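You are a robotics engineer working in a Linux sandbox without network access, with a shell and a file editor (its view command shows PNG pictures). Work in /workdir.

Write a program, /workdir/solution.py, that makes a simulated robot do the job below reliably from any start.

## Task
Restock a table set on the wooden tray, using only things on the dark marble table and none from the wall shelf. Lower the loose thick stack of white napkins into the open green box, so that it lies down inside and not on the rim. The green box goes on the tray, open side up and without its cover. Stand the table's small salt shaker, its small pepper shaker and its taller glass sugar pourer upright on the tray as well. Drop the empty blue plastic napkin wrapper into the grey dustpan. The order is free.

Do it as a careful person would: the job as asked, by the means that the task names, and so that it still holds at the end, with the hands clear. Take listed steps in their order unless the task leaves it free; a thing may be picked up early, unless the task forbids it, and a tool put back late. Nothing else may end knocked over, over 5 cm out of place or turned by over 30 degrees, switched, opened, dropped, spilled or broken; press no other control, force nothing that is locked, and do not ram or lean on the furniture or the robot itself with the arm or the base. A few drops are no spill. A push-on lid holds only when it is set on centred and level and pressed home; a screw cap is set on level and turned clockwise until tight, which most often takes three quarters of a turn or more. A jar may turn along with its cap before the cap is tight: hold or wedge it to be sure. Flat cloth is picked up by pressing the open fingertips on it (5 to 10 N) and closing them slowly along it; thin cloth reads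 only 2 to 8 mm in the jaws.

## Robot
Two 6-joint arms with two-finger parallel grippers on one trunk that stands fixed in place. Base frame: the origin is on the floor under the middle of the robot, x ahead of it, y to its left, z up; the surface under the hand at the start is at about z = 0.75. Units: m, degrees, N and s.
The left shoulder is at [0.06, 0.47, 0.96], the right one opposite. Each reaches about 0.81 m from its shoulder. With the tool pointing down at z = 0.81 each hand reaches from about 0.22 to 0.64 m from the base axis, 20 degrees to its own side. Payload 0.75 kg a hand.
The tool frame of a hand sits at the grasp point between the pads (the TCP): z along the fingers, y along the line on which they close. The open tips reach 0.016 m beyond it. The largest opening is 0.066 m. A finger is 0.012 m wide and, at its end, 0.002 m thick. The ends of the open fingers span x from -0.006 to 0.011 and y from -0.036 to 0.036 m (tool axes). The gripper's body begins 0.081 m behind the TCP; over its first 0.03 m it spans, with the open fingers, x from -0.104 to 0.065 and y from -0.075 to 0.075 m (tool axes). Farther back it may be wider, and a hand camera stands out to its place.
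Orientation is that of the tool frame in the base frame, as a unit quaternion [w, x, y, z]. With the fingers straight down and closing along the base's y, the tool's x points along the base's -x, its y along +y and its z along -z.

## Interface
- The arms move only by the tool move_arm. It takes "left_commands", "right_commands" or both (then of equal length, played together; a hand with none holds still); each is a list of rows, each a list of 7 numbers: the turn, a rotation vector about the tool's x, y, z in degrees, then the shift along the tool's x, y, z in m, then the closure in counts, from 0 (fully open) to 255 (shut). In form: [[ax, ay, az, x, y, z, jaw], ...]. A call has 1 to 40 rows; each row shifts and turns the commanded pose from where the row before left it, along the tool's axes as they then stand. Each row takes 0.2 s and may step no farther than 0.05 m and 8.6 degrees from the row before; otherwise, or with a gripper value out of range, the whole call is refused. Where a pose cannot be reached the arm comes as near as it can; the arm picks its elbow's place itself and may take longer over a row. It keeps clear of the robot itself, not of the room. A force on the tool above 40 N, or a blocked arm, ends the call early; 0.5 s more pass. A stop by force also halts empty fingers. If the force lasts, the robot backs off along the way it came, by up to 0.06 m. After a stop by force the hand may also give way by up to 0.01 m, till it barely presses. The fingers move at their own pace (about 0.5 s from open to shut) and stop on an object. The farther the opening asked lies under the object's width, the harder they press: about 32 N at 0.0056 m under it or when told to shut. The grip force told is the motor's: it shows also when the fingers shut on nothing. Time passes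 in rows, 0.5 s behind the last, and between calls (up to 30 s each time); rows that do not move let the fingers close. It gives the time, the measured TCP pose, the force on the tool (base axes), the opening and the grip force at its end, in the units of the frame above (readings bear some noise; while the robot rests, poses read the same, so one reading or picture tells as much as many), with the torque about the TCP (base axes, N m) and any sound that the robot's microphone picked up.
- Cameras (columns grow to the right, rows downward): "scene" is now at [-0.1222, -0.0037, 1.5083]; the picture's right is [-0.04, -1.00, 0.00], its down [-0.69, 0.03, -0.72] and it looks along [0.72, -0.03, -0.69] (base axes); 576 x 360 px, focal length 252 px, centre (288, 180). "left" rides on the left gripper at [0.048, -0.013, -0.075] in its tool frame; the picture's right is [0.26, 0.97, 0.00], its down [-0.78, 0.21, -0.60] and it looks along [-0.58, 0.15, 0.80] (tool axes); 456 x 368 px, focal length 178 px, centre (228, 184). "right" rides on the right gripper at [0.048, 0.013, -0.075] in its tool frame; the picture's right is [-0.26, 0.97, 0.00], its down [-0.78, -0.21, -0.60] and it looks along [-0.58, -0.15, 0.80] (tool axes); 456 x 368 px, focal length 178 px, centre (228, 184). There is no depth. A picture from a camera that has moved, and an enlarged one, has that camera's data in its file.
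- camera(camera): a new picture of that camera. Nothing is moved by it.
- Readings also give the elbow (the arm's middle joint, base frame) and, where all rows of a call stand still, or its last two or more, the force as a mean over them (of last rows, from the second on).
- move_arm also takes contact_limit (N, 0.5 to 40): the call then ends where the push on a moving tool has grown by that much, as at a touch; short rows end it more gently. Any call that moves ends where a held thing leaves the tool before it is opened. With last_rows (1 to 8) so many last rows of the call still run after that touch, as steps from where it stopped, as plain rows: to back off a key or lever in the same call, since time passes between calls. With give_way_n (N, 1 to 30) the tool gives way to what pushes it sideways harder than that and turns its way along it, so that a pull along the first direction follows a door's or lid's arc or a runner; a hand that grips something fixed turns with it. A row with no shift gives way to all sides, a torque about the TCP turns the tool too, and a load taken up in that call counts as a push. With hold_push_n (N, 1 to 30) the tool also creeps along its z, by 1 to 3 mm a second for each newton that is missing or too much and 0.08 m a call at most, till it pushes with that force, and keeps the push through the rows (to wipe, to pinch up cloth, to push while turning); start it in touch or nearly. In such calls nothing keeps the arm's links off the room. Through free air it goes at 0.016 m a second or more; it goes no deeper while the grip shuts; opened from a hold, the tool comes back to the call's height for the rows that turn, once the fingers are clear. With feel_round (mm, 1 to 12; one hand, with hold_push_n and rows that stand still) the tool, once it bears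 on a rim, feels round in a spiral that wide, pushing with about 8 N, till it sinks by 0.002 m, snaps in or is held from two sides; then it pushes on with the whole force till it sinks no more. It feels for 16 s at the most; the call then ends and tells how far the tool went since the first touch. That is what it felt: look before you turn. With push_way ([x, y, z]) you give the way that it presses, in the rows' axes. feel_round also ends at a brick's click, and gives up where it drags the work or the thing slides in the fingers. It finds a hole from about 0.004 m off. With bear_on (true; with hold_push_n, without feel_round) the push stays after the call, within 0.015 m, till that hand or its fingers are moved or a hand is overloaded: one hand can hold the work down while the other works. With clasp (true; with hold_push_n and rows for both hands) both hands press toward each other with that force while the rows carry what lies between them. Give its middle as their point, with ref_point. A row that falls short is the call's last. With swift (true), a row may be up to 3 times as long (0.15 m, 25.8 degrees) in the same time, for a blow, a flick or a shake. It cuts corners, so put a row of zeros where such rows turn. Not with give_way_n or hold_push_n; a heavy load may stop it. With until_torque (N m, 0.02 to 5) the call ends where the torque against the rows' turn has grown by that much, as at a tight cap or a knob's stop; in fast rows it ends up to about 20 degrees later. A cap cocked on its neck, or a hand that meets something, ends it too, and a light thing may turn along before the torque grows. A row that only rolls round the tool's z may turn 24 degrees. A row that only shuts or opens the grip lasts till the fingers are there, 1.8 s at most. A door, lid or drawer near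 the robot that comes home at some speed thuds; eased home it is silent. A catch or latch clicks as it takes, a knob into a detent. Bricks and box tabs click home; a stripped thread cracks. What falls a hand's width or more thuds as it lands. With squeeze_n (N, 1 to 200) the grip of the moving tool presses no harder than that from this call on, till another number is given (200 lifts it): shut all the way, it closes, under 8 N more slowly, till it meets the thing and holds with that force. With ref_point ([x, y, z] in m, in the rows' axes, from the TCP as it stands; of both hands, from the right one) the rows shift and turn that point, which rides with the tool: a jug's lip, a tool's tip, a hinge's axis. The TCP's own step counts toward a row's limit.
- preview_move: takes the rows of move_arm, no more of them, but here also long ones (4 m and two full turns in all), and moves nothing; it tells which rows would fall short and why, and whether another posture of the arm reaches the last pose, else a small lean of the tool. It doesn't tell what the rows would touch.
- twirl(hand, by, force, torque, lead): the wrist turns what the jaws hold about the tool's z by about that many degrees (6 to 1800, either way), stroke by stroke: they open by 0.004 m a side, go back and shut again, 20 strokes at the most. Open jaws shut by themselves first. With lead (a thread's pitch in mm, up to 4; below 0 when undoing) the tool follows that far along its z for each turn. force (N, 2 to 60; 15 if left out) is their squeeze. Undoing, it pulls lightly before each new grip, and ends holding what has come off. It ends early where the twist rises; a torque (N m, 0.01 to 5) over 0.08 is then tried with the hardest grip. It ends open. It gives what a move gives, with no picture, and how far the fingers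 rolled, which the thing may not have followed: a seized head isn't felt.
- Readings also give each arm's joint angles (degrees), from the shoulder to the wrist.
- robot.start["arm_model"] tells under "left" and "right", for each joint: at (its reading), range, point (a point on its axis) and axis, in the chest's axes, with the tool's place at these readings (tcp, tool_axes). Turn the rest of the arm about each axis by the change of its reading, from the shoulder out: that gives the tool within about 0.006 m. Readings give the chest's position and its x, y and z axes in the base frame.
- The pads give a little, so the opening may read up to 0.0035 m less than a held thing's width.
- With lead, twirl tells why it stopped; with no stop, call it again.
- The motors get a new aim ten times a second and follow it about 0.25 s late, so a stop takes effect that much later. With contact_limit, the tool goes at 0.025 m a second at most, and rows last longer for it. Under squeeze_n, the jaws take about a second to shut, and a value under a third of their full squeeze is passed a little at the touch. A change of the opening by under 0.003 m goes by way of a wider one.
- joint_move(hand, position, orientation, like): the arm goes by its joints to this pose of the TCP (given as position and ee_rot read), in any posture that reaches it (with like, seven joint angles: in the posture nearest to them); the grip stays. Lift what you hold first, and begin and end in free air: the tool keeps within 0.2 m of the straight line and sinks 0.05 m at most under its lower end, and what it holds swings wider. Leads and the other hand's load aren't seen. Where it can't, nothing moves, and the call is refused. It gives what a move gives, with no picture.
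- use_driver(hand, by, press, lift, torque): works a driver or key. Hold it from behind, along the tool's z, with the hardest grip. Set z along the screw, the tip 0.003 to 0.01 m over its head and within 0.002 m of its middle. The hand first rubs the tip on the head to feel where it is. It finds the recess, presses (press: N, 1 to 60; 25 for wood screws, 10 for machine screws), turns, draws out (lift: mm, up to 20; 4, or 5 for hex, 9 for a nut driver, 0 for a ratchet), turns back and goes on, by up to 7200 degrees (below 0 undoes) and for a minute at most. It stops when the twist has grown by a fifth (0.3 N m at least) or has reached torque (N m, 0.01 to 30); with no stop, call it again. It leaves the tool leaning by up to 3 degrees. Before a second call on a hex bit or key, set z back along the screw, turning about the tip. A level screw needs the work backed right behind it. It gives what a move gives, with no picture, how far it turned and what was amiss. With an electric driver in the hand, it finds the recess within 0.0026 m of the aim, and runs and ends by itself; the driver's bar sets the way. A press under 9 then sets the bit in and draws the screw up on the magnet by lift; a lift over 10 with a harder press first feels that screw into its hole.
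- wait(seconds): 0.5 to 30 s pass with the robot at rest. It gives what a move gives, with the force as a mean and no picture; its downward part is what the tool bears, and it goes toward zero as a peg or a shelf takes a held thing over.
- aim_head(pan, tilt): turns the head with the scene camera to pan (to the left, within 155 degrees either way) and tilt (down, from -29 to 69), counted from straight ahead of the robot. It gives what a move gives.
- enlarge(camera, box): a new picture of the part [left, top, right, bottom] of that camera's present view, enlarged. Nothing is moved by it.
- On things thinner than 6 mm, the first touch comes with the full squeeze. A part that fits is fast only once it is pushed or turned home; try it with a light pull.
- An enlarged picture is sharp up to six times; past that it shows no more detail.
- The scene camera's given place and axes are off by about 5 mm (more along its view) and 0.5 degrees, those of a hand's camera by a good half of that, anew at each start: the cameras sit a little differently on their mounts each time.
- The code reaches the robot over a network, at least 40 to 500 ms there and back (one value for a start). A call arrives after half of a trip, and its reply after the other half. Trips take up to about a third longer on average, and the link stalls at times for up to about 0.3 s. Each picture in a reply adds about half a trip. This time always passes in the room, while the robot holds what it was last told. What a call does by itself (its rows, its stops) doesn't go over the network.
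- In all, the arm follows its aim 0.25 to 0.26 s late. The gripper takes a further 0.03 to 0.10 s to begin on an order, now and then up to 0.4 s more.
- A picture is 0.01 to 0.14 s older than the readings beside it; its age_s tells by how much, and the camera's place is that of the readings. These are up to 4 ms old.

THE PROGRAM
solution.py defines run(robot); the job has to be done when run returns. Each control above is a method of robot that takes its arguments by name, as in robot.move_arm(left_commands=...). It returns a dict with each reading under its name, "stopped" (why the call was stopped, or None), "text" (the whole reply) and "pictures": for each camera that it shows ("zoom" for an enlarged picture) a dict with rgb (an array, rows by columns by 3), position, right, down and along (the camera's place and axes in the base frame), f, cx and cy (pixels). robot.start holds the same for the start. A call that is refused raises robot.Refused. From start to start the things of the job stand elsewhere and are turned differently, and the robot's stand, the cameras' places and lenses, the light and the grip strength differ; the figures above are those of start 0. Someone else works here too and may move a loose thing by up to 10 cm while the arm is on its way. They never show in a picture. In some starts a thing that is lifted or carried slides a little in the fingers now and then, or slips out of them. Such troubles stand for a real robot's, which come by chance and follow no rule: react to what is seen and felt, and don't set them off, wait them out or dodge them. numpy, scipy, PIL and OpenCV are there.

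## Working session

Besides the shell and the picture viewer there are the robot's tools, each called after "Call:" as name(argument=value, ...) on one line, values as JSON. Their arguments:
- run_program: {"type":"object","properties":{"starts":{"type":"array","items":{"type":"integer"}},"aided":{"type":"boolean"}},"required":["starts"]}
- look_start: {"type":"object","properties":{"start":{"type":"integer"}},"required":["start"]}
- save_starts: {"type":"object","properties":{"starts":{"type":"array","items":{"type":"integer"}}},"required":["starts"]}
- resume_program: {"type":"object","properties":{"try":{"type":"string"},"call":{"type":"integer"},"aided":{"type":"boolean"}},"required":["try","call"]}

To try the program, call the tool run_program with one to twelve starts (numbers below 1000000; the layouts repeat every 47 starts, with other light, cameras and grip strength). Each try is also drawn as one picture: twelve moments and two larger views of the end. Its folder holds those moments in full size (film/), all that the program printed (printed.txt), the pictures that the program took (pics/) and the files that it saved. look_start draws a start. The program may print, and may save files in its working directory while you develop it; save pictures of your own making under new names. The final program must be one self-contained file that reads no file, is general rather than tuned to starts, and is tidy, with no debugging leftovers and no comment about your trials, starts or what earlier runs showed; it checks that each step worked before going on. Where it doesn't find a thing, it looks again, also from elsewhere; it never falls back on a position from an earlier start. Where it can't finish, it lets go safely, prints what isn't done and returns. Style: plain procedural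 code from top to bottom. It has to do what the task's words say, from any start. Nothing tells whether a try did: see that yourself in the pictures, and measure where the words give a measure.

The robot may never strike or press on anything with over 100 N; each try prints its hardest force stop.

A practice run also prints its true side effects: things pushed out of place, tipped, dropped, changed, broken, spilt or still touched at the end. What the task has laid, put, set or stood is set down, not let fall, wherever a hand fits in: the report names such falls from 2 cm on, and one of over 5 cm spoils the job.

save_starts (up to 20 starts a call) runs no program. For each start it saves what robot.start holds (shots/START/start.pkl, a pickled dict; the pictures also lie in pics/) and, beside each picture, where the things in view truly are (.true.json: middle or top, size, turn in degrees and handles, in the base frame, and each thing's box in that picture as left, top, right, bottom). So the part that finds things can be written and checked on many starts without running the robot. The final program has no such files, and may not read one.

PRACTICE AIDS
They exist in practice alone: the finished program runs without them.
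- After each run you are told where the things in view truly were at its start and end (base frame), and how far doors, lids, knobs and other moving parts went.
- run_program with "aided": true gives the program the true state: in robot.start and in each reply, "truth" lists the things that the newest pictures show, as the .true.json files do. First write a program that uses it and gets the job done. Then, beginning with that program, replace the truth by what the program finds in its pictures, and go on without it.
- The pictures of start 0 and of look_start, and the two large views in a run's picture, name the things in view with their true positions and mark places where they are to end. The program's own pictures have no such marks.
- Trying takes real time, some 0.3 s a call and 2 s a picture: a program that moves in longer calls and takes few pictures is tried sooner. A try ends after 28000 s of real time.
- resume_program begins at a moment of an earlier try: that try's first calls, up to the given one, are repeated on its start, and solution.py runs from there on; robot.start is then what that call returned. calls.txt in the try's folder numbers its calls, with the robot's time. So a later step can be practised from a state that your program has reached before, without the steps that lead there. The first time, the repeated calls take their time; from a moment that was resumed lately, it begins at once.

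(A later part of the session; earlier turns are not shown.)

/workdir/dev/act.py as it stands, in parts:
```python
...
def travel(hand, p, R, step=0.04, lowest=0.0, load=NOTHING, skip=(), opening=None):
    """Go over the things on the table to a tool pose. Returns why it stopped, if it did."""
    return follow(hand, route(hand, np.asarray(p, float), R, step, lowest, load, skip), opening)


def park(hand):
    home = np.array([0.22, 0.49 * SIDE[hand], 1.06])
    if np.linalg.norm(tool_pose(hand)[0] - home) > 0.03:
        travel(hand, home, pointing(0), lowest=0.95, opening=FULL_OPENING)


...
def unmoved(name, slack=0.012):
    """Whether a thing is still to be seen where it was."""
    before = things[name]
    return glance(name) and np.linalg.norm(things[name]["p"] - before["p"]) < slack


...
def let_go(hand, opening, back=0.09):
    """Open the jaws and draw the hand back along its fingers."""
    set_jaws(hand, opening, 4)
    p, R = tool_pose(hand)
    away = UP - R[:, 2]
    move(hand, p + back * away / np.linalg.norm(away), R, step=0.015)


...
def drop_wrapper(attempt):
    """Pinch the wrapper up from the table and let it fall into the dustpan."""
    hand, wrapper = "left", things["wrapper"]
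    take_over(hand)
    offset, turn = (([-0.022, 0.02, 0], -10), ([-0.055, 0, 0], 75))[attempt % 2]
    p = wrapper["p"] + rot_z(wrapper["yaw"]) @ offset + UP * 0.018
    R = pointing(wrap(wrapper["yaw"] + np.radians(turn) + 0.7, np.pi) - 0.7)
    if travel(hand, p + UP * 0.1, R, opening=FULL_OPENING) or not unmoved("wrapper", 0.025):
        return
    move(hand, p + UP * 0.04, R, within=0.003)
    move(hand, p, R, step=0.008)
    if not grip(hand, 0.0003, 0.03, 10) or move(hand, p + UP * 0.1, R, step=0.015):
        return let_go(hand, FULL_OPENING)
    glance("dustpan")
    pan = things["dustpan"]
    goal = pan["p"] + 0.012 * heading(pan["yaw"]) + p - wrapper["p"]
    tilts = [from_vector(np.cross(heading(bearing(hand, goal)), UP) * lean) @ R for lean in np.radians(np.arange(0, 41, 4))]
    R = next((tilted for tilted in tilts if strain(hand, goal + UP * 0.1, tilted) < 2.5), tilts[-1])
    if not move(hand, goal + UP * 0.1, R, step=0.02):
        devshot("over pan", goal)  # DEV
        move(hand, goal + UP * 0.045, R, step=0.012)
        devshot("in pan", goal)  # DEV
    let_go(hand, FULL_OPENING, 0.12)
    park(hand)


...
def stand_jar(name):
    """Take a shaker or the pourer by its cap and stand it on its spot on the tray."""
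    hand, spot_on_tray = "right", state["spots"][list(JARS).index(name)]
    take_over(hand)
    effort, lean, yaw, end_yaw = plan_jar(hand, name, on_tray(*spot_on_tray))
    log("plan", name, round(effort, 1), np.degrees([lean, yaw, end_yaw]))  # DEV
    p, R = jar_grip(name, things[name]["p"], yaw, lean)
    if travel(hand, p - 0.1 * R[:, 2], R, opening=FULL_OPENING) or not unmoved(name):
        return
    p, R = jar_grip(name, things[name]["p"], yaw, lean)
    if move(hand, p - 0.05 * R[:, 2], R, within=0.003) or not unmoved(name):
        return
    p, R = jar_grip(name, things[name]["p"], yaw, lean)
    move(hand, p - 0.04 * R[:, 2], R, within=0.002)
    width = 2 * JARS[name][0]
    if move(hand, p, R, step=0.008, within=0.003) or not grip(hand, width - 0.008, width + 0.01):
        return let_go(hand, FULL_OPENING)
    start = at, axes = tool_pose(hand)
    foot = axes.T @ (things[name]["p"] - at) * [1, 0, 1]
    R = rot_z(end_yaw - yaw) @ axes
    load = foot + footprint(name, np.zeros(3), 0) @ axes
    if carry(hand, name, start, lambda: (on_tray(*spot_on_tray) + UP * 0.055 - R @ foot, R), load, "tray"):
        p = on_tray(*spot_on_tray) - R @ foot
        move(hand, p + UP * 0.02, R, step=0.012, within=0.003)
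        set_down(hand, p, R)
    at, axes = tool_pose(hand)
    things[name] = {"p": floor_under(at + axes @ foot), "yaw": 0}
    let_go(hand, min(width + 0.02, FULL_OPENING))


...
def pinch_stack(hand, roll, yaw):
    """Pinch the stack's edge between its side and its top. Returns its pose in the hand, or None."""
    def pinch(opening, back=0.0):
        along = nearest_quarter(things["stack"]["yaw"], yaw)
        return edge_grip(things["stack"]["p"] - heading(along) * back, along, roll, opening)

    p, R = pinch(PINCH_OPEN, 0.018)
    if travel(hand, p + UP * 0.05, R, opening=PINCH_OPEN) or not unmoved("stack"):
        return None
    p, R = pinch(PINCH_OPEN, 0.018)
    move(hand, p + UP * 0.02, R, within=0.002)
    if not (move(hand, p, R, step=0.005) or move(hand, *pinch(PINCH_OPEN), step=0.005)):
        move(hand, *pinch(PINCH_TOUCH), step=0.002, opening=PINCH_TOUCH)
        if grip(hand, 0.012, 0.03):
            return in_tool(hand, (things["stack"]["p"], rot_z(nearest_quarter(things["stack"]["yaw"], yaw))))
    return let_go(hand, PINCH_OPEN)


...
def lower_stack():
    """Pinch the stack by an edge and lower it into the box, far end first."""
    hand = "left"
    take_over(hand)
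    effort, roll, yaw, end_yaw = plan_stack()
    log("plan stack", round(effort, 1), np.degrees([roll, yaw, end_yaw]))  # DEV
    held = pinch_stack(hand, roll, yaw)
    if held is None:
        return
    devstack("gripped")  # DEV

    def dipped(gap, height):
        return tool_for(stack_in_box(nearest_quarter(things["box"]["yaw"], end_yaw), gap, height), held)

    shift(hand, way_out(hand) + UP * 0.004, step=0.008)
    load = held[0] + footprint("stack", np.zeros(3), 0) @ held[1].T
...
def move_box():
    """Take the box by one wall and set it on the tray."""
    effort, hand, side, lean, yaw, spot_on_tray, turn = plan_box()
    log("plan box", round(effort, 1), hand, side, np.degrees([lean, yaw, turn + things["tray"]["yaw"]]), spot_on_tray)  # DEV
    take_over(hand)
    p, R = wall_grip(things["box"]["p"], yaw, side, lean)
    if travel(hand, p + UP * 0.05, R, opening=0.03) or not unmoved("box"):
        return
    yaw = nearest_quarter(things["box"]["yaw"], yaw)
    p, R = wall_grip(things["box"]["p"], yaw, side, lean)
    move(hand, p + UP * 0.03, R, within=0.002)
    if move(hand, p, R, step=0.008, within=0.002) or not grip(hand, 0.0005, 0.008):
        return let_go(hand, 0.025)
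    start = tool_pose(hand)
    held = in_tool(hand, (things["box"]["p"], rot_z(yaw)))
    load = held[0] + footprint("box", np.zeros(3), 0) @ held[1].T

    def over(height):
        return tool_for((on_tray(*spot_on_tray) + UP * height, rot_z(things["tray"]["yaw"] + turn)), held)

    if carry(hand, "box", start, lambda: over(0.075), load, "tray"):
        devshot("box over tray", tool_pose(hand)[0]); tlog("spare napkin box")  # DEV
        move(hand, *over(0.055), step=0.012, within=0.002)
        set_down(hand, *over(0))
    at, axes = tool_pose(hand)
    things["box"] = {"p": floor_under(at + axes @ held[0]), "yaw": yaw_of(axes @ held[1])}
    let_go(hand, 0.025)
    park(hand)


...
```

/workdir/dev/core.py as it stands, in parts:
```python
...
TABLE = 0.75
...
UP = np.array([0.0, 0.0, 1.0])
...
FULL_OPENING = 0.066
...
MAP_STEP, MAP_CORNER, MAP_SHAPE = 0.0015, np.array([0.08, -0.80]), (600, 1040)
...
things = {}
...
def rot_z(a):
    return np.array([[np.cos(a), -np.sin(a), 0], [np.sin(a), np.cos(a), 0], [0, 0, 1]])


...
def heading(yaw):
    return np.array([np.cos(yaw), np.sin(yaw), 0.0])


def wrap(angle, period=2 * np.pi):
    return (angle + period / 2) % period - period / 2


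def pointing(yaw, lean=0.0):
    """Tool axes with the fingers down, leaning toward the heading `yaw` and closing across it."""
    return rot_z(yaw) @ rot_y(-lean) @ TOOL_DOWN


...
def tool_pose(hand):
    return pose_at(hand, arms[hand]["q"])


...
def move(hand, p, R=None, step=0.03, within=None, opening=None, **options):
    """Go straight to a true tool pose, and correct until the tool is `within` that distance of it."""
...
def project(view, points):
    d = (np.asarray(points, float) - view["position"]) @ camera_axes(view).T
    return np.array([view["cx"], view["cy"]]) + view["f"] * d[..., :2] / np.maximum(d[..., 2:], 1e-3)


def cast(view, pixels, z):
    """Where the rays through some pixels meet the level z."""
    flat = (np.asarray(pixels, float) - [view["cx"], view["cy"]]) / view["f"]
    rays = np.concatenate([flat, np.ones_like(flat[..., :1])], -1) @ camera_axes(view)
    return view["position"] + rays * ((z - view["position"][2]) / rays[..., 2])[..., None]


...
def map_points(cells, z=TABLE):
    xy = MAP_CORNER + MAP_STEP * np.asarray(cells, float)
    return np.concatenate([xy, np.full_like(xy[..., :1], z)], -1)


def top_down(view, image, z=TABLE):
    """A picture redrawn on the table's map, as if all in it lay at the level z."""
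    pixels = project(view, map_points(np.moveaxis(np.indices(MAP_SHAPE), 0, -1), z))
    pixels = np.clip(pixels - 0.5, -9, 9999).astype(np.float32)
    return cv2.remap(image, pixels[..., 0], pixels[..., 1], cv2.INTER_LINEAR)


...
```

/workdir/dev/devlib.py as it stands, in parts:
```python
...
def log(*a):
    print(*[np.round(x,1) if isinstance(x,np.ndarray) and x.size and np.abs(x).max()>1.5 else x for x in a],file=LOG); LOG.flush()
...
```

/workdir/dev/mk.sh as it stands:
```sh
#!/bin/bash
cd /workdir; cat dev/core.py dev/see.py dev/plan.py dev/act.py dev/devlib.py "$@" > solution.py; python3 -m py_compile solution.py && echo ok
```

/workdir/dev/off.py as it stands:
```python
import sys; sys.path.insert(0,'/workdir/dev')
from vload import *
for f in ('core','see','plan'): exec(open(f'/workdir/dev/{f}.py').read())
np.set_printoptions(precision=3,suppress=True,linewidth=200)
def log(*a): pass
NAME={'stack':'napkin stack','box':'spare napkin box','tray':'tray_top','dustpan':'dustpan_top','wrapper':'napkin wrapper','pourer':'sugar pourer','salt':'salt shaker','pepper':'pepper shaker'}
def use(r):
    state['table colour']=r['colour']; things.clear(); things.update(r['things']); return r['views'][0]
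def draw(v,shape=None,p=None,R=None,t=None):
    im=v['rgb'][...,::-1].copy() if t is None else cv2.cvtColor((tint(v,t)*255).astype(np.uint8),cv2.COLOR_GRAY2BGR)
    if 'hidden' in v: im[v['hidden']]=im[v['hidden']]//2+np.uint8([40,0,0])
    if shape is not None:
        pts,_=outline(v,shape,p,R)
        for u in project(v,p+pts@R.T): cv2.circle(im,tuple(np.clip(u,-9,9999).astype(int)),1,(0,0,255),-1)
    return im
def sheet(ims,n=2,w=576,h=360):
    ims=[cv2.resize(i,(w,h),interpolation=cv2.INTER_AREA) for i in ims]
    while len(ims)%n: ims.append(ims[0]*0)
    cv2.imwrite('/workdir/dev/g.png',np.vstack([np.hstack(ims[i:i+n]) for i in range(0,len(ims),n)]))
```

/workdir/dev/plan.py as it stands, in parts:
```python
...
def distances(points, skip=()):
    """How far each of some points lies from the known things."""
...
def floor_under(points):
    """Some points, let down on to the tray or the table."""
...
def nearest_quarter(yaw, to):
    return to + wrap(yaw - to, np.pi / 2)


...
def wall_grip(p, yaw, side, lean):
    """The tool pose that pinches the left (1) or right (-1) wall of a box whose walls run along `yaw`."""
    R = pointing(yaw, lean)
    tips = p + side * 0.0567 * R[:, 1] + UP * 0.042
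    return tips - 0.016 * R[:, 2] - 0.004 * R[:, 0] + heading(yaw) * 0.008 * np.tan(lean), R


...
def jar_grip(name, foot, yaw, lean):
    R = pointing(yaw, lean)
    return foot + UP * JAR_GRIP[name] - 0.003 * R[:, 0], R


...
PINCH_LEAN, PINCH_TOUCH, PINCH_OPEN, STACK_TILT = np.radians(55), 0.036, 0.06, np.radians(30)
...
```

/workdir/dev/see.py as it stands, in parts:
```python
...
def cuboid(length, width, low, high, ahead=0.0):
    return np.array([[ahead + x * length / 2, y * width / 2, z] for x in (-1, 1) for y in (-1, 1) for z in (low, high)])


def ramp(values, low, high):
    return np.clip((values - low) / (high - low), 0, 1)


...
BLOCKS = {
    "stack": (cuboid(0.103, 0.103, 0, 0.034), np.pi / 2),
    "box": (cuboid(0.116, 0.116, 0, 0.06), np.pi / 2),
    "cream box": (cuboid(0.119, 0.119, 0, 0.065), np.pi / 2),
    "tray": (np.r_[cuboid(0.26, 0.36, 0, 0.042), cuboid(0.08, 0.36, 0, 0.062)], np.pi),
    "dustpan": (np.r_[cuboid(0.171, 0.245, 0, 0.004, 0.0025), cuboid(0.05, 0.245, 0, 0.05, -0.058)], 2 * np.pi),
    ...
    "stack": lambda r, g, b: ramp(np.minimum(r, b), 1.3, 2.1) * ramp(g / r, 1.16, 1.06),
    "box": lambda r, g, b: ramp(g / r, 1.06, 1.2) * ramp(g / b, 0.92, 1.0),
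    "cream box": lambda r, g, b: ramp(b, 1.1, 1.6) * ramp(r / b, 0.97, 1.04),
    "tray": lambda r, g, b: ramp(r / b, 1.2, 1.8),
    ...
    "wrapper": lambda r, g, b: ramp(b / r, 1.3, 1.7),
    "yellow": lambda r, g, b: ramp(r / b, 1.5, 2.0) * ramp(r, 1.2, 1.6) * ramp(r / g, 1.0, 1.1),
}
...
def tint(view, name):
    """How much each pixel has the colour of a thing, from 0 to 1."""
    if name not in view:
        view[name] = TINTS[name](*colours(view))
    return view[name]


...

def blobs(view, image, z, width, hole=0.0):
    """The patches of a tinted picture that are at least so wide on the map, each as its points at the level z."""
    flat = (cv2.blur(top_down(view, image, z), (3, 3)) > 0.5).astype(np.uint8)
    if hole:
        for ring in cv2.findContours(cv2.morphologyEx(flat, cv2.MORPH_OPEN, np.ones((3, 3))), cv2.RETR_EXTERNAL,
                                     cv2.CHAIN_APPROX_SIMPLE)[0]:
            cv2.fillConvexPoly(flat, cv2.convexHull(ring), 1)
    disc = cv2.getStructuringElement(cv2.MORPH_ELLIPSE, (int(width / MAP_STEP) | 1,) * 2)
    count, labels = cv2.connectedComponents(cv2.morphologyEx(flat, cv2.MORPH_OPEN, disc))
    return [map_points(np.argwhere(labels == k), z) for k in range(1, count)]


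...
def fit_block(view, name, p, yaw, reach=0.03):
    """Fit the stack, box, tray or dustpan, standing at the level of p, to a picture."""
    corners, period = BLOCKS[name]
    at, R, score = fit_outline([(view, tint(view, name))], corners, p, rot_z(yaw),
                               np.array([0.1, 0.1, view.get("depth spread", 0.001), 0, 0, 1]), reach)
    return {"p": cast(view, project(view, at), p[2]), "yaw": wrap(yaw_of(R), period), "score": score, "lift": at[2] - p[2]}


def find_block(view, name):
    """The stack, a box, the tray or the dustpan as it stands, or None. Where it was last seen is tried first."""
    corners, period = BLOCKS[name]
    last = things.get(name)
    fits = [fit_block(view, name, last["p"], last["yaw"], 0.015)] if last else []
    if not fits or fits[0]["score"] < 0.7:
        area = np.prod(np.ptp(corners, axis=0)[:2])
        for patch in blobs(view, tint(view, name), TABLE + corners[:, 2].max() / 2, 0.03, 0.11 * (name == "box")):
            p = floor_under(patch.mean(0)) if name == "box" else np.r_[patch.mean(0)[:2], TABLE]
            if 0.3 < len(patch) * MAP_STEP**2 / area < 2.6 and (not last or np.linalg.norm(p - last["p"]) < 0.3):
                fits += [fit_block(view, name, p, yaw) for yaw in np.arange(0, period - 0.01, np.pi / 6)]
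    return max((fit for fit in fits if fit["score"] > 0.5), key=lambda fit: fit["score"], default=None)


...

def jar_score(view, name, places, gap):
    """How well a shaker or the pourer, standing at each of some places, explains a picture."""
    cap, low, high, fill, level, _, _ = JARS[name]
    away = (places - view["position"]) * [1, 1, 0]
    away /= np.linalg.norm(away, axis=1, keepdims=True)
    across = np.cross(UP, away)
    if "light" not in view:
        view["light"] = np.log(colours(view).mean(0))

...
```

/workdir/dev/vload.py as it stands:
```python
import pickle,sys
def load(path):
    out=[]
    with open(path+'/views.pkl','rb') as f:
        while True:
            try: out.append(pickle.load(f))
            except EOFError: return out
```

View /workdir/dev/g.png

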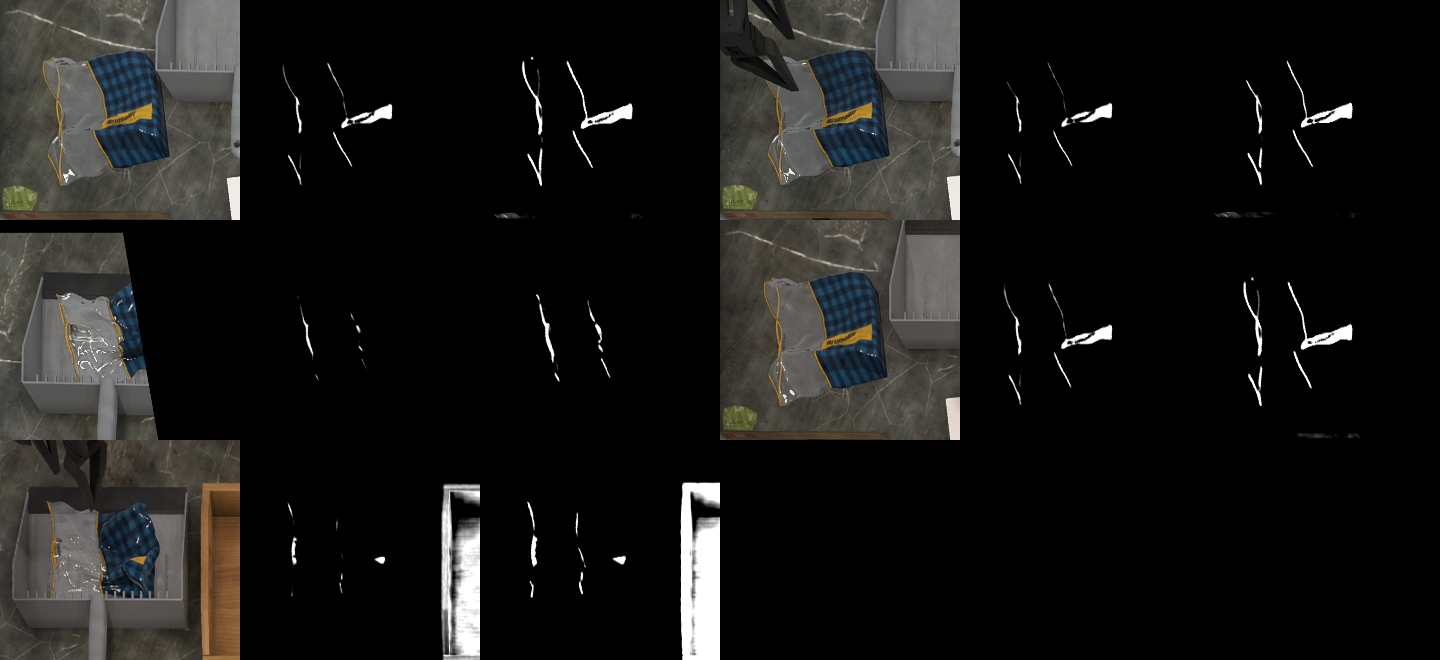

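```bash
cd /workdir && python3 - <<'E'
s=open('dev/see.py').read()
s=s.replace('''    "box": lambda r, g, b: ramp(g / r, 1.06, 1.2) * ramp(g / b, 0.92, 1.0),''','''    "box": lambda r, g, b: ramp(g / r, 1.06, 1.2) * ramp(g / b, 0.92, 1.0) - ramp(r / b, 1.2, 1.8),''')
s=s.replace("ramp(r / b, 1.5, 2.0) * ramp(r, 1.2, 1.6) * ramp(r / g, 1.0, 1.1)","ramp(r / b, 1.3, 1.6) * ramp(r, 1.15, 1.45) * ramp(r / g, 1.0, 1.1)")
s=s.replace('''    "cream box": (cuboid(0.119''','''    "cover": (cuboid(0.11, 0.11, 0, 0.006), np.pi / 2),
    "cream box": (cuboid(0.119''')
s=s.replace('''    "cream box": lambda''','''    "cover": lambda r, g, b: ramp(g / r, 1.06, 1.2) * ramp(g / b, 0.92, 1.0),
    "cream box": lambda''')
a=s.index('def find_block'); b=s.index('def jar_score')
s=s[:a]+'''def fit_patch(view, name, patch):
    """The best fit of a thing to a patch of its colour."""
    corners, period = BLOCKS[name]
    p = np.r_[patch.mean(0)[:2], TABLE]
    p = cast(view, project(view, patch.mean(0)), TABLE + corners[:, 2].max() / 2) * [1, 1, 0] + UP * TABLE
    p = floor_under(p) if name == "box" else p
    return max((fit_block(view, name, p, yaw) for yaw in np.arange(0, period - 0.01, np.pi / 6)), key=lambda fit: fit["score"])


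def find_block(view, name):
    """The stack, a box, the tray or the dustpan as it stands, or None. Where it was last seen is tried first."""
    corners = BLOCKS[name][0]
    last = things.get(name)
    fits = [fit_block(view, name, last["p"], last["yaw"], 0.015)] if last else []
    if not fits or fits[0]["score"] < 0.7:
        area = np.prod(np.ptp(corners, axis=0)[:2])
        for patch in blobs(view, tint(view, name), TABLE + corners[:, 2].max() / 2, 0.03, name == "box"):
            if 0.3 < len(patch) * MAP_STEP**2 / area < 2.6 and (not last or np.linalg.norm(patch.mean(0) - last["p"]) < 0.2):
                fit = fit_patch(view, name, patch)
                if name != "box" or fit["score"] > fit_patch(view, "cover", patch)["score"]:
                    fits.append(fit)
    return max((fit for fit in fits if fit["score"] > 0.5), key=lambda fit: fit["score"], default=None)


def find_wrapper(view):
    """The middle of the wrapper, and the heading from its blue end to its yellow-edged mouth, or None."""
    level = TABLE + 0.014
    patches = blobs(view, tint(view, "wrapper"), level, 0.012)
    if not patches:
        return None
    largest = max(patches, key=len).mean(0)
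    blue = np.concatenate([patch for patch in patches if np.linalg.norm(patch.mean(0) - largest) < 0.13])
    if len(blue) * MAP_STEP**2 < 0.004:
        return None
    m = cv2.moments(cv2.convexHull(blue[:, :2].astype(np.float32)))
    middle = np.array([m["m10"] / m["m00"], m["m01"] / m["m00"], TABLE])
    yaw = np.arctan2(2 * m["mu11"], m["mu20"] - m["mu02"]) / 2 + np.pi / 2
    yellow = map_points(np.argwhere(top_down(view, tint(view, "yellow"), level) > 0.5))
    ahead, aside, _ = ((yellow[distances(yellow, ("wrapper", "dustpan")) > 0.04] - middle) @ rot_z(yaw)).T
    if np.sign(ahead[(np.abs(aside) < 0.08) & (np.abs(np.abs(ahead) - 0.085) < 0.045)]).sum() < 0:
        yaw -= np.pi
    return {"p": middle + 0.037 * heading(yaw), "yaw": yaw, "score": 1}


'''+s[b:]
s=s.replace('''    p = np.r_[patch.mean(0)[:2], TABLE]
    p = cast(view, project''','''    p = cast(view, project''')
s=s.replace('def blobs(view, image, z, width, hole=0.0):','def blobs(view, image, z, width, hollow=False):').replace('    if hole:\n','    if hollow:\n')
open('dev/see.py','w').write(s)
E
cat > dev/t1.py <<'E'
exec(open('/workdir/dev/off.py').read())
import glob,time
for d in sorted(glob.glob('runs/01[5-9]*/views.pkl')):
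  rs=load(d[:-10])
  for r in [x for x in rs if x['tag'] in('survey','spot wrapper','end')]:
    v=use(r); t=r['truth']['napkin wrapper']
    off=(r['things']['tray']['p']-r['truth']['tray_top']['top'])[:2] if 'tray' in r['things'] else 0
    f=find_wrapper(v); o=''
    if r['tag']!='spot wrapper':
        things.pop('box',None); t0=time.time(); b=find_block(v,'box'); o=f"box {b and (b['p'],round(b['score'],2))} {time.time()-t0:.1f}s"
        o+=str([(round(fit_patch(v,'box',p)['score'],2),round(fit_patch(v,'cover',p)['score'],2)) for p in blobs(v,tint(v,'box'),.78,.03,True)])
    print(d[5:16],r['tag'][:4],r['n'],f and ((f['p'][:2]-off-t['centre'][:2])*1000).round(),f and round(np.degrees(f['yaw'])),o.replace('np.float64',''))
E
python3 dev/t1.py
```

```text
015_start11 surv 10 [-8.  7.] 99 box (array([0.356, 0.02 , 0.75 ]), (1.0)) 0.5s[((1.0), (0.81)), ((0.46), (0.86)), ((0.28), (0.38))]
015_start13 surv 10 [-5.  5.] 99 box (array([0.339, 0.079, 0.75 ]), (1.0)) 0.4s[((1.0), (0.82)), ((0.69), (0.96)), ((0.28), (0.36))]
015_start21 surv 10 [-2.  3.] 99 box (array([0.276, 0.149, 0.75 ]), (1.0)) 0.5s[((1.0), (0.5)), ((0.56), (0.97)), ((0.28), (0.36)), ((0.01), (0.16))]
015_start5/ surv 10 [-7. 10.] 102 box (array([0.342, 0.052, 0.75 ]), (1.0)) 0.5s[((1.0), (0.76)), ((0.54), (0.96)), ((0.28), (0.36))]
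016_start5/ surv 10 [-7. 10.] 102 box (array([0.342, 0.053, 0.75 ]), (1.0)) 0.4s[((1.0), (0.77)), ((0.56), (0.96)), ((0.28), (0.36)), ((0.03), (0.16))]
017_start11 surv 10 [-8.  7.] 99 box (array([0.356, 0.02 , 0.75 ]), (1.0)) 0.4s[((1.0), (0.81)), ((0.46), (0.86)), ((0.28), (0.39))]
017_start5/ surv 10 [-7. 10.] 102 box (array([0.342, 0.053, 0.75 ]), (1.0)) 0.4s[((1.0), (0.76)), ((0.54), (0.96)), ((0.28), (0.36))]
019_start5/ surv 10 [-7. 10.] 102 box (array([0.342, 0.053, 0.75 ]), (1.0)) 0.5s[((1.0), (0.77)), ((0.56), (0.96)), ((0.28), (0.36)), ((0.11), (0.16))]
019_start5/ spot 25 [-7.  9.] 102 
019_start5/ spot 29 [-7.  9.] 101 
019_start5/ spot 43 None None 
019_start5/ end 206 [8. 5.] 102 box None 0.2s[((0.89), (0.31)), ((0.41), (0.66))]
019_start7/ surv 10 [-4.  4.] 99 box (array([0.298, 0.045, 0.75 ]), (1.0)) 0.5s[((1.0), (0.5)), ((0.57), (0.98)), ((0.18), (0.36))]
019_start7/ spot 25 [-5.  4.] 99 
019_start7/ spot 28 [-5.  4.] 99 
019_start7/ spot 42 None None 
019_start7/ spot 52 [ 8. -1.] 100 
019_start7/ spot 65 [ 9. -1.] 97 
019_start7/ spot 68 [ 9. -2.] 98 
019_start7/ spot 81 [ 9. -2.] 98 
019_start7/ end 251 [10. -2.] 96 box None 0.2s[((0.84), (0.33)), ((0.21), (0.82))]
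```

```bash
cd /workdir && cat > dev/t2.py <<'E'
exec(open('/workdir/dev/off.py').read())
for d in ('runs/019_start5','runs/019_start7'):
  rs=load(d)
  for r in [x for x in rs if x['tag'] in('end','spot box')]:
    v=use(r); things.pop('box'); b=find_block(v,'box')
    print(r['tag'],r['n'],'table' in v,b and (b['p'],round(b['score'],2)),[(round(len(p)*MAP_STEP**2/.116**2,2),round(float(fit_patch(v,'box',p)['score']),2)) for p in blobs(v,tint(v,'box'),.78,.03,True)])
E
python3 dev/t2.py
```

```text
spot box 121 False (array([0.342, 0.053, 0.75 ]), np.float64(1.0)) [(1.4, 1.0)]
spot box 138 False (array([0.343, 0.052, 0.75 ]), np.float64(0.72)) [(1.18, 0.72)]
spot box 140 False (array([0.342, 0.052, 0.75 ]), np.float64(1.0)) [(1.18, 1.0)]
spot box 143 False (array([0.342, 0.053, 0.75 ]), np.float64(0.98)) [(0.67, 0.98)]
spot box 156 False (array([0.344, 0.048, 0.75 ]), np.float64(1.0)) [(1.41, 1.0)]
spot box 161 False (array([0.344, 0.048, 0.75 ]), np.float64(1.0)) [(1.41, 1.0)]
spot box 165 False (array([0.344, 0.048, 0.75 ]), np.float64(1.0)) [(0.71, 1.0)]
spot box 180 False None [(0.3, 0.99), (1.09, 0.78)]
spot box 184 False None [(0.25, 0.35), (1.07, 0.57)]
spot box 184 True None [(0.61, 0.6), (0.43, 0.04)]
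spot box 188 False None [(0.32, 0.44), (1.07, 0.56)]
spot box 188 True None [(0.58, 0.13), (0.55, 0.0)]
spot box 203 False None [(0.2, 0.35), (1.08, 0.56)]
spot box 203 True None [(0.85, 0.59), (0.26, 0.0)]
end 206 False None [(0.22, 0.89), (1.11, 0.41)]
spot box 150 False (array([0.298, 0.045, 0.75 ]), np.float64(1.0)) [(1.35, 1.0)]
spot box 169 False (array([0.298, 0.044, 0.75 ]), np.float64(0.77)) [(1.18, 0.77)]
spot box 171 False (array([0.298, 0.044, 0.75 ]), np.float64(1.0)) [(1.19, 1.0)]
spot box 174 False (array([0.298, 0.045, 0.75 ]), np.float64(1.0)) [(0.99, 1.0)]
spot box 187 False (array([0.298, 0.04 , 0.75 ]), np.float64(1.0)) [(1.35, 1.0)]
spot box 192 False (array([0.299, 0.04 , 0.75 ]), np.float64(1.0)) [(1.35, 1.0)]
spot box 197 False (array([0.299, 0.04 , 0.75 ]), np.float64(1.0)) [(1.34, 1.0)]
spot box 215 False None [(0.25, 0.98), (1.1, 0.74)]
spot box 219 False None [(0.28, 0.28), (1.08, 0.57)]
spot box 219 True None [(0.11, 0.0)]
spot box 223 False None [(0.29, 0.27), (1.09, 0.58)]
spot box 223 True None [(0.11, 0.0)]Traceback (most recent call last):
  File "/workdir/dev/t2.py", line 5, in <module>
    v=use(r); things.pop('box'); b=find_block(v,'box')
              ~~~~~~~~~~^^^^^^^
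KeyError: 'box'
```

```bash
cd /workdir && python3 - <<'E'
s=open('dev/see.py').read()
a=s.index('    if hollow:'); b=s.index('    disc = cv2.get')
s=s[:a]+s[b:]
s=s.replace('def blobs(view, image, z, width, hollow=False):','def blobs(view, image, z, width):').replace('0.03, name == "box"):','0.02):').replace('if 0.3 < len(patch)','if 0.15 < len(patch)')
open('dev/see.py','w').write(s)

s=open('dev/act.py').read()
s=s.replace('''    offset, turn = (([-0.022, 0.02, 0], -10), ([-0.055, 0, 0], 75))[attempt % 2]
    p = wrapper["p"] + rot_z(wrapper["yaw"]) @ offset + UP * 0.018
    R = pointing(wrap(wrapper["yaw"] + np.radians(turn) + 0.7, np.pi) - 0.7)
    if travel(hand, p + UP * 0.1, R, opening=FULL_OPENING) or not unmoved("wrapper", 0.025):
        return
    move(hand, p + UP * 0.04, R, within=0.003)
''','''    offset, turn = (([-0.024, 0.022, 0], -5), ([-0.055, 0.005, 0], 80))[attempt % 2]
    p = wrapper["p"] + rot_z(wrapper["yaw"]) @ offset + UP * 0.018
    R = pointing(wrap(wrapper["yaw"] + np.radians(turn) + 0.7, np.pi) - 0.7)
    if travel(hand, p + UP * 0.1, R, opening=FULL_OPENING) or not unmoved("wrapper", 0.025):
        return
    if move(hand, p + UP * 0.05, R, within=0.003) or not unmoved("wrapper", 0.025):
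        return
''')
s=s.replace('''    let_go(hand, FULL_OPENING, 0.12)
    park(hand)
''','''    things["wrapper"]["p"] = floor_under(tool_pose(hand)[0])
    let_go(hand, FULL_OPENING, 0.12)
    park(hand)
''')
s=s.replace('''    p, R = jar_grip(name, things[name]["p"], yaw, lean)
    if travel(hand, p - 0.1''','''    p, R = jar_grip(name, things[name]["p"], yaw, lean)
    if effort > 20 or travel(hand, p - 0.1''')
s=s.replace('''    p, R = pinch(PINCH_OPEN, 0.018)
    move(hand, p + UP * 0.02, R, within=0.002)
''','''    p, R = pinch(PINCH_OPEN, 0.018)
    if move(hand, p + UP * 0.015, R, step=0.015, within=0.002) or not unmoved("stack"):
        return None
    p, R = pinch(PINCH_OPEN, 0.018)
''')
s=s.replace('''    held = pinch_stack(hand, roll, yaw)
''','''    held = pinch_stack(hand, roll, yaw) if effort < 20 else None
''')
s=s.replace('''    if travel(hand, p + UP * 0.05, R, opening=0.03) or not unmoved("box"):
        return
    yaw = nearest_quarter(things["box"]["yaw"], yaw)
    p, R = wall_grip(things["box"]["p"], yaw, side, lean)
    move(hand, p + UP * 0.03, R, within=0.002)
''','''    if effort > 26 or travel(hand, p + UP * 0.06, R, opening=0.03) or not unmoved("box"):
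        return
    if move(hand, p + UP * 0.027, R, step=0.015, within=0.002) or not unmoved("box"):
        return
    yaw = nearest_quarter(things["box"]["yaw"], yaw)
    p, R = wall_grip(things["box"]["p"], yaw, side, lean)
''')
open('dev/act.py','w').write(s)
E
sed -i "s/things.pop('box')/things.pop('box',0)/; s/,.03,True)/,.02)/" dev/t2.py; python3 dev/t2.py | cut -c1-150 | head -26
cat > dev/sum.py <<'E'
import sys,glob,re
for d in sorted(glob.glob(f'/workdir/runs/{sys.argv[1]}_*'),key=lambda d:int(d.split('start')[1])):
    L=open(d+'/log.txt').read().split('\n'); o=[]
    for l in L:
        if l.startswith('====='):
            if not l.endswith(' 0'): o.append('RETRY'+l[5:])
        elif 'STOP' in l: o.append(l.split(' ')[0]+' '+l[l.index('STOP'):][:100])
        elif l.endswith('None ') and 'found' in l: o.append(l.strip())
        elif l.startswith('overhang') and 'None' not in l: o.append('oh %.1f'%(1000*float(l.split()[1])))
        elif 'no match' in l: o.append('nomatch')
        elif 'sound' in l or 'heard' in l: o.append(l.split(' ')[0]+l[l.index('grip'):][9:120])
        elif l.startswith('wrapper in pan') and abs(int(l.split()[-1]))<150: o.append('wr '+l[15:])
    print(d.split('/')[-1],'|',' ; '.join(o))
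E
bash dev/mk.sh
```

```text
spot box 121 False (array([0.342, 0.053, 0.75 ]), np.float64(1.0)) [(1.28, 1.0)]
spot box 138 False (array([0.343, 0.052, 0.75 ]), np.float64(0.72)) [(0.89, 0.72)]
spot box 140 False (array([0.342, 0.052, 0.75 ]), np.float64(1.0)) [(0.89, 1.0)]
spot box 143 False (array([0.342, 0.053, 0.75 ]), np.float64(0.98)) [(0.48, 0.98)]
spot box 156 False (array([0.344, 0.048, 0.75 ]), np.float64(1.0)) [(0.3, 1.0), (0.19, 1.0)]
spot box 161 False (array([0.344, 0.048, 0.75 ]), np.float64(1.0)) [(0.29, 1.0), (0.19, 1.0)]
spot box 165 False (array([0.344, 0.048, 0.75 ]), np.float64(1.0)) [(0.3, 1.0), (0.09, 0.32)]
spot box 180 False (array([ 0.536, -0.009,  0.759]), np.float64(0.83)) [(0.22, 0.83), (0.98, 0.78)]
spot box 184 False None [(0.23, 0.35), (0.96, 0.57)]
spot box 184 True None [(0.53, 0.58), (0.37, 0.02)]
spot box 188 False None [(0.23, 0.4), (0.96, 0.56)]
spot box 188 True None [(0.51, 0.0), (0.45, 0.0)]
spot box 203 False None [(0.23, 0.21), (0.97, 0.57)]
spot box 203 True None [(0.74, 0.59), (0.28, 0.0)]
end 206 False (array([ 0.536, -0.009,  0.759]), np.float64(0.89)) [(0.19, 0.89), (1.08, 0.41)]
spot box 150 False (array([0.298, 0.045, 0.75 ]), np.float64(1.0)) [(1.24, 1.0)]
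spot box 169 False (array([0.298, 0.044, 0.75 ]), np.float64(0.77)) [(0.92, 0.77)]
spot box 171 False (array([0.298, 0.044, 0.75 ]), np.float64(1.0)) [(0.92, 1.0)]
spot box 174 False (array([0.298, 0.045, 0.75 ]), np.float64(1.0)) [(0.45, 1.0)]
spot box 187 False (array([0.299, 0.04 , 0.75 ]), np.float64(1.0)) [(0.25, 1.0), (0.19, 0.6)]
spot box 192 False (array([0.299, 0.04 , 0.75 ]), np.float64(1.0)) [(0.25, 1.0), (0.19, 0.6)]
spot box 197 False (array([0.299, 0.04 , 0.75 ]), np.float64(1.0)) [(0.25, 1.0), (0.16, 1.0)]
spot box 215 False (array([ 0.532, -0.012,  0.759]), np.float64(0.98)) [(0.24, 0.98), (0.98, 0.74)]
spot box 219 False None [(0.24, 0.23), (0.98, 0.58)]
spot box 219 True None [(0.15, 0.0)]
spot box 223 False None [(0.24, 0.24), (0.98, 0.58)]
ok
```

Call:
run_program(starts=[0,1,2,3,4,6,8,9], aided=true)

```text
start 0: the program ran to its end; ended at 322 s after 185 calls; force stops 1, the hardest at 40 N; side effects: none; picture: runs/020_start0/film.png
truly, at the start (base frame, m): napkin stack middle [0.42, 0.23, 0.767]; spare napkin box top [0.347, -0.019, 0.753], turned -45.0 degrees; spare napkin box middle [0.347, -0.019, 0.78], turned -45.0 degrees; tray top [0.618, -0.134, 0.759], turned 90.0 degrees; salt shaker middle [0.397, -0.159, 0.794], turned -64.0 degrees; pepper shaker middle [0.29, -0.282, 0.794], turned 42.0 degrees; sugar pourer middle [0.457, -0.476, 0.817], turned 107.0 degrees; napkin wrapper middle [0.583, 0.471, 0.763]; dustpan top [0.65, 0.24, 0.755], turned 0.0 degrees; dustpan middle [0.612, 0.24, 0.782], turned 0.0 degrees
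truly, at the end (base frame, m): napkin stack middle [0.593, -0.05, 0.778]; spare napkin box top [0.593, -0.049, 0.762], turned -90.0 degrees; spare napkin box middle [0.593, -0.049, 0.789], turned -90.0 degrees; tray top [0.618, -0.134, 0.759], turned 90.0 degrees; salt shaker middle [0.627, -0.191, 0.803], turned 158.0 degrees; pepper shaker middle [0.559, -0.247, 0.803], turned 71.0 degrees; sugar pourer middle [0.661, -0.25, 0.826], turned 84.0 degrees; napkin wrapper middle [0.666, 0.235, 0.77]; dustpan top [0.65, 0.24, 0.755], turned 0.0 degrees
{'wrapper': True, 'pourer': True, 'salt': True, 'pepper': True, 'stack': True, 'box': True}

start 1: the program ran to its end; ended at 290 s after 181 calls; force stops 0; side effects: none; picture: runs/020_start1/film.png
truly, at the start (base frame, m): napkin stack middle [0.42, 0.23, 0.767]; spare napkin box top [0.305, 0.08, 0.753], turned 111.0 degrees; spare napkin box middle [0.305, 0.08, 0.78], turned 111.0 degrees; tray top [0.628, -0.083, 0.759], turned -99.0 degrees; salt shaker middle [0.327, -0.101, 0.794], turned -36.0 degrees; pepper shaker middle [0.387, -0.238, 0.794], turned -163.0 degrees; sugar pourer middle [0.466, -0.389, 0.817], turned -18.0 degrees; napkin wrapper middle [0.583, 0.471, 0.763]; dustpan top [0.68, 0.265, 0.755], turned 0.0 degrees
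truly, at the end (base frame, m): napkin stack middle [0.638, -0.036, 0.778]; spare napkin box top [0.639, -0.039, 0.762], turned 53.0 degrees; spare napkin box middle [0.639, -0.039, 0.789], turned 53.0 degrees; tray top [0.628, -0.083, 0.759], turned -99.0 degrees; salt shaker middle [0.614, -0.196, 0.803], turned 25.0 degrees; pepper shaker middle [0.552, -0.187, 0.803], turned 161.0 degrees; sugar pourer middle [0.679, -0.188, 0.826], turned -50.0 degrees; napkin wrapper middle [0.702, 0.259, 0.77]; dustpan top [0.68, 0.265, 0.755], turned 0.0 degrees
{'wrapper': True, 'pourer': True, 'salt': True, 'pepper': True, 'stack': True, 'box': True}

start 2: the program ran to its end; ended at 265 s after 179 calls; force stops 0; side effects: none; picture: runs/020_start2/film.png
truly, at the start (base frame, m): napkin stack middle [0.37, 0.23, 0.767]; spare napkin box top [0.328, -0.005, 0.753], turned 75.0 degrees; spare napkin box middle [0.328, -0.005, 0.78], turned 75.0 degrees; tray top [0.567, -0.103, 0.759], turned 93.0 degrees; salt shaker middle [0.36, -0.243, 0.794], turned 46.0 degrees; pepper shaker middle [0.281, -0.133, 0.794], turned -23.0 degrees; sugar pourer middle [0.32, -0.332, 0.817], turned 99.0 degrees; napkin wrapper middle [0.533, 0.471, 0.763]; dustpan top [0.6, 0.24, 0.755], turned 0.0 degrees; wooden tray middle [0.567, -0.103, 0.781], turned 93.0 degrees
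truly, at the end (base frame, m): napkin stack middle [0.547, -0.037, 0.778]; spare napkin box top [0.55, -0.04, 0.762], turned 79.0 degrees; spare napkin box middle [0.55, -0.04, 0.789], turned 79.0 degrees; tray top [0.567, -0.103, 0.759], turned 93.0 degrees; salt shaker middle [0.553, -0.216, 0.803], turned 52.0 degrees; pepper shaker middle [0.507, -0.161, 0.803], turned -76.0 degrees; sugar pourer middle [0.616, -0.174, 0.826], turned 40.0 degrees; napkin wrapper middle [0.604, 0.228, 0.77]; dustpan top [0.6, 0.24, 0.755], turned 0.0 degrees; standing paper napkin middle [0.599, -0.44, 0.84], its own corners [[0.598, -0.408, 0.79], [0.603, -0.472, 0.79], [0.605, -0.482, 0.888], [0.592, -0.398, 0.888]], 8% lying open
{'wrapper': True, 'pourer': True, 'salt': True, 'pepper': True, 'stack': True, 'box': True}

start 3: the program ran to its end; ended at 333 s after 183 calls; force stops 0; side effects: none; picture: runs/020_start3/film.png
truly, at the start (base frame, m): napkin stack middle [0.32, 0.23, 0.767]; spare napkin box top [0.264, 0.037, 0.753], turned 6.0 degrees; spare napkin box middle [0.264, 0.037, 0.78], turned 6.0 degrees; tray top [0.51, -0.09, 0.759], turned -90.0 degrees; salt shaker middle [0.287, -0.087, 0.794], turned -157.0 degrees; pepper shaker middle [0.292, -0.194, 0.794], turned -121.0 degrees; sugar pourer middle [0.207, -0.329, 0.817], turned 84.0 degrees; napkin wrapper middle [0.483, 0.471, 0.763]; dustpan top [0.55, 0.24, 0.755], turned 0.0 degrees; standing paper napkin middle [0.549, -0.44, 0.84], its own corners [[0.548, -0.408, 0.79], [0.553, -0.472, 0.79], [0.555, -0.482, 0.888], [0.542, -0.398, 0.888]], 8% lying open; full napkin box middle [0.55, -0.44, 0.785], turned -82.0 degrees; full napkin box base middle [0.55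, -0.44, 0.757], turned -82.0 degrees; open paper napkin middle [0.54, -0.68, 0.751], its own corners [[0.443, -0.568, 0.75], [0.428, -0.777, 0.75], [0.637, -0.792, 0.75], [0.652, -0.583, 0.75]], 100% lying open
truly, at the end (base frame, m): napkin stack middle [0.482, -0.018, 0.778]; spare napkin box top [0.485, -0.015, 0.762], turned -1.0 degrees; spare napkin box middle [0.485, -0.015, 0.789], turned -1.0 degrees; tray top [0.51, -0.09, 0.759], turned -90.0 degrees; salt shaker middle [0.514, -0.15, 0.803], turned 89.0 degrees; pepper shaker middle [0.448, -0.201, 0.803], turned -91.0 degrees; sugar pourer middle [0.58, -0.206, 0.826], turned 113.0 degrees; napkin wrapper middle [0.568, 0.24, 0.767]; dustpan top [0.55, 0.24, 0.755], turned 0.0 degrees; standing paper napkin middle [0.549, -0.44, 0.84], its own corners [[0.548, -0.408, 0.79], [0.553, -0.472, 0.79], [0.555, -0.482, 0.888], [0.542, -0.398, 0.888]], 8% lying open; full napkin box middle [0.55, -0.44, 0.785], turned -82.0 degrees
{'wrapper': True, 'pourer': True, 'salt': True, 'pepper': True, 'stack': True, 'box': True}

start 4: the program ran to its end; ended at 308 s after 195 calls; force stops 0; side effects: none; picture: runs/020_start4/film.png
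truly, at the start (base frame, m): napkin stack middle [0.42, 0.23, 0.767]; spare napkin box top [0.319, 0.069, 0.753], turned 117.0 degrees; spare napkin box middle [0.319, 0.069, 0.78], turned 117.0 degrees; tray top [0.612, -0.156, 0.759], turned 94.0 degrees; salt shaker middle [0.273, -0.155, 0.794], turned 58.0 degrees; pepper shaker middle [0.331, -0.26, 0.794], turned 9.0 degrees; sugar pourer middle [0.369, -0.347, 0.817], turned -110.0 degrees; napkin wrapper middle [0.583, 0.471, 0.763]; dustpan top [0.65, 0.24, 0.755], turned 0.0 degrees; dustpan middle [0.612, 0.24, 0.782], turned 0.0 degrees
truly, at the end (base frame, m): napkin stack middle [0.581, -0.083, 0.778]; spare napkin box top [0.58, -0.083, 0.762], turned 94.0 degrees; spare napkin box middle [0.58, -0.083, 0.789], turned 94.0 degrees; tray top [0.612, -0.156, 0.759], turned 94.0 degrees; salt shaker middle [0.666, -0.267, 0.803], turned 109.0 degrees; pepper shaker middle [0.561, -0.271, 0.803], turned -9.0 degrees; sugar pourer middle [0.638, -0.194, 0.826], turned -173.0 degrees; napkin wrapper middle [0.677, 0.23, 0.767]; dustpan top [0.65, 0.24, 0.755], turned 0.0 degrees
{'wrapper': True, 'pourer': True, 'salt': True, 'pepper': True, 'stack': True, 'box': True}

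start 6: the program ran to its end; ended at 305 s after 200 calls; force stops 0; side effects: none; picture: runs/020_start6/film.png
truly, at the start (base frame, m): napkin stack middle [0.32, 0.23, 0.767]; spare napkin box top [0.249, 0.017, 0.753], turned -90.0 degrees; spare napkin box middle [0.249, 0.017, 0.78], turned -90.0 degrees; tray top [0.547, -0.142, 0.759], turned 86.0 degrees; salt shaker middle [0.302, -0.149, 0.794], turned 154.0 degrees; pepper shaker middle [0.225, -0.347, 0.794], turned 56.0 degrees; sugar pourer middle [0.365, -0.461, 0.817], turned 162.0 degrees; napkin wrapper middle [0.483, 0.471, 0.763]; dustpan top [0.55, 0.24, 0.755], turned 0.0 degrees; wooden tray middle [0.547, -0.142, 0.781], turned 86.0 degrees; dustpan middle [0.512, 0.24, 0.782], turned 0.0 degrees; standing paper napkin middle [0.549, -0.44, 0.84], its own corners [[0.548, -0.408, 0.79], [0.553, -0.472, 0.79], [0.555, -0.482, 0.888], [0.542, -0.398, 0.888]], 8% lying open; full napkin box middle [0.55, -0.44, 0.785], turned -82.0 degrees
truly, at the end (base frame, m): napkin stack middle [0.528, -0.063, 0.778]; spare napkin box top [0.528, -0.06, 0.762], turned 174.0 degrees; spare napkin box middle [0.528, -0.06, 0.789], turned 174.0 degrees; tray top [0.547, -0.142, 0.759], turned 86.0 degrees; salt shaker middle [0.546, -0.198, 0.803], turned 106.0 degrees; pepper shaker middle [0.478, -0.251, 0.803], turned 139.0 degrees; sugar pourer middle [0.606, -0.26, 0.826], turned -175.0 degrees; napkin wrapper middle [0.567, 0.231, 0.768]; dustpan top [0.55, 0.24, 0.755], turned 0.0 degrees; standing paper napkin middle [0.549, -0.44, 0.84], its own corners [[0.548, -0.408, 0.79], [0.553, -0.472, 0.79], [0.555, -0.482, 0.888], [0.542, -0.398, 0.888]], 8% lying open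; full napkin box middle [0.55, -0.44, 0.785], turned -82.0 degrees
{'wrapper': True, 'pourer': True, 'salt': True, 'pepper': True, 'stack': True, 'box': True}

start 8: the program ran to its end; ended at 314 s after 186 calls; force stops 0; side effects: none; picture: runs/020_start8/film.png
truly, at the start (base frame, m): napkin stack middle [0.42, 0.23, 0.767]; spare napkin box top [0.355, 0.096, 0.753], turned 15.0 degrees; spare napkin box middle [0.355, 0.096, 0.78], turned 15.0 degrees; tray top [0.61, -0.09, 0.759], turned -90.0 degrees; salt shaker middle [0.376, -0.074, 0.794], turned -80.0 degrees; pepper shaker middle [0.332, -0.179, 0.794], turned 154.0 degrees; sugar pourer middle [0.327, -0.374, 0.817], turned 147.0 degrees; napkin wrapper middle [0.583, 0.471, 0.763]; dustpan top [0.65, 0.24, 0.755], turned 0.0 degrees; wooden tray middle [0.61, -0.09, 0.781], turned -90.0 degrees
truly, at the end (base frame, m): napkin stack middle [0.586, -0.012, 0.778]; spare napkin box top [0.585, -0.009, 0.762], turned 0.0 degrees; spare napkin box middle [0.585, -0.009, 0.789], turned 0.0 degrees; tray top [0.61, -0.09, 0.759], turned -90.0 degrees; salt shaker middle [0.614, -0.183, 0.803], turned -134.0 degrees; pepper shaker middle [0.551, -0.202, 0.803], turned 135.0 degrees; sugar pourer middle [0.671, -0.207, 0.826], turned 74.0 degrees; napkin wrapper middle [0.677, 0.232, 0.766]; dustpan top [0.65, 0.24, 0.755], turned 0.0 degrees
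{'wrapper': True, 'pourer': True, 'salt': True, 'pepper': True, 'stack': True, 'box': True}

start 9: the program ran to its end; ended at 354 s after 190 calls; force stops 0; side effects: none; picture: runs/020_start9/film.png
truly, at the start (base frame, m): napkin stack middle [0.42, 0.23, 0.767]; spare napkin box top [0.328, 0.048, 0.753], turned 122.0 degrees; spare napkin box middle [0.328, 0.048, 0.78], turned 122.0 degrees; tray top [0.61, -0.09, 0.759], turned -90.0 degrees; salt shaker middle [0.361, -0.134, 0.794], turned -19.0 degrees; pepper shaker middle [0.31, -0.214, 0.794], turned 40.0 degrees; sugar pourer middle [0.397, -0.409, 0.817], turned 13.0 degrees; napkin wrapper middle [0.583, 0.471, 0.763]; dustpan top [0.65, 0.24, 0.755], turned 0.0 degrees; wooden tray middle [0.61, -0.09, 0.781], turned -90.0 degrees; standing paper napkin middle [0.649, -0.44, 0.84], its own corners [[0.648, -0.408, 0.79], [0.653, -0.472, 0.79], [0.655, -0.482, 0.888], [0.642, -0.398, 0.888]], 8% lying open; full napkin box middle [0.65, -0.44, 0.785], turned -82.0 degrees; dustpan middle [0.612, 0.24, 0.782], turned 0.0 degrees
truly, at the end (base frame, m): napkin stack middle [0.608, -0.043, 0.778]; spare napkin box top [0.611, -0.045, 0.762], turned 61.0 degrees; spare napkin box middle [0.611, -0.045, 0.789], turned 61.0 degrees; tray top [0.61, -0.09, 0.759], turned -90.0 degrees; salt shaker middle [0.615, -0.184, 0.803], turned -85.0 degrees; pepper shaker middle [0.55, -0.202, 0.803], turned -8.0 degrees; sugar pourer middle [0.675, -0.206, 0.826], turned -35.0 degrees; napkin wrapper middle [0.663, 0.228, 0.768]; dustpan top [0.65, 0.24, 0.755], turned 0.0 degrees
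{'wrapper': True, 'pourer': True, 'salt': True, 'pepper': True, 'stack': True, 'box': True}
```

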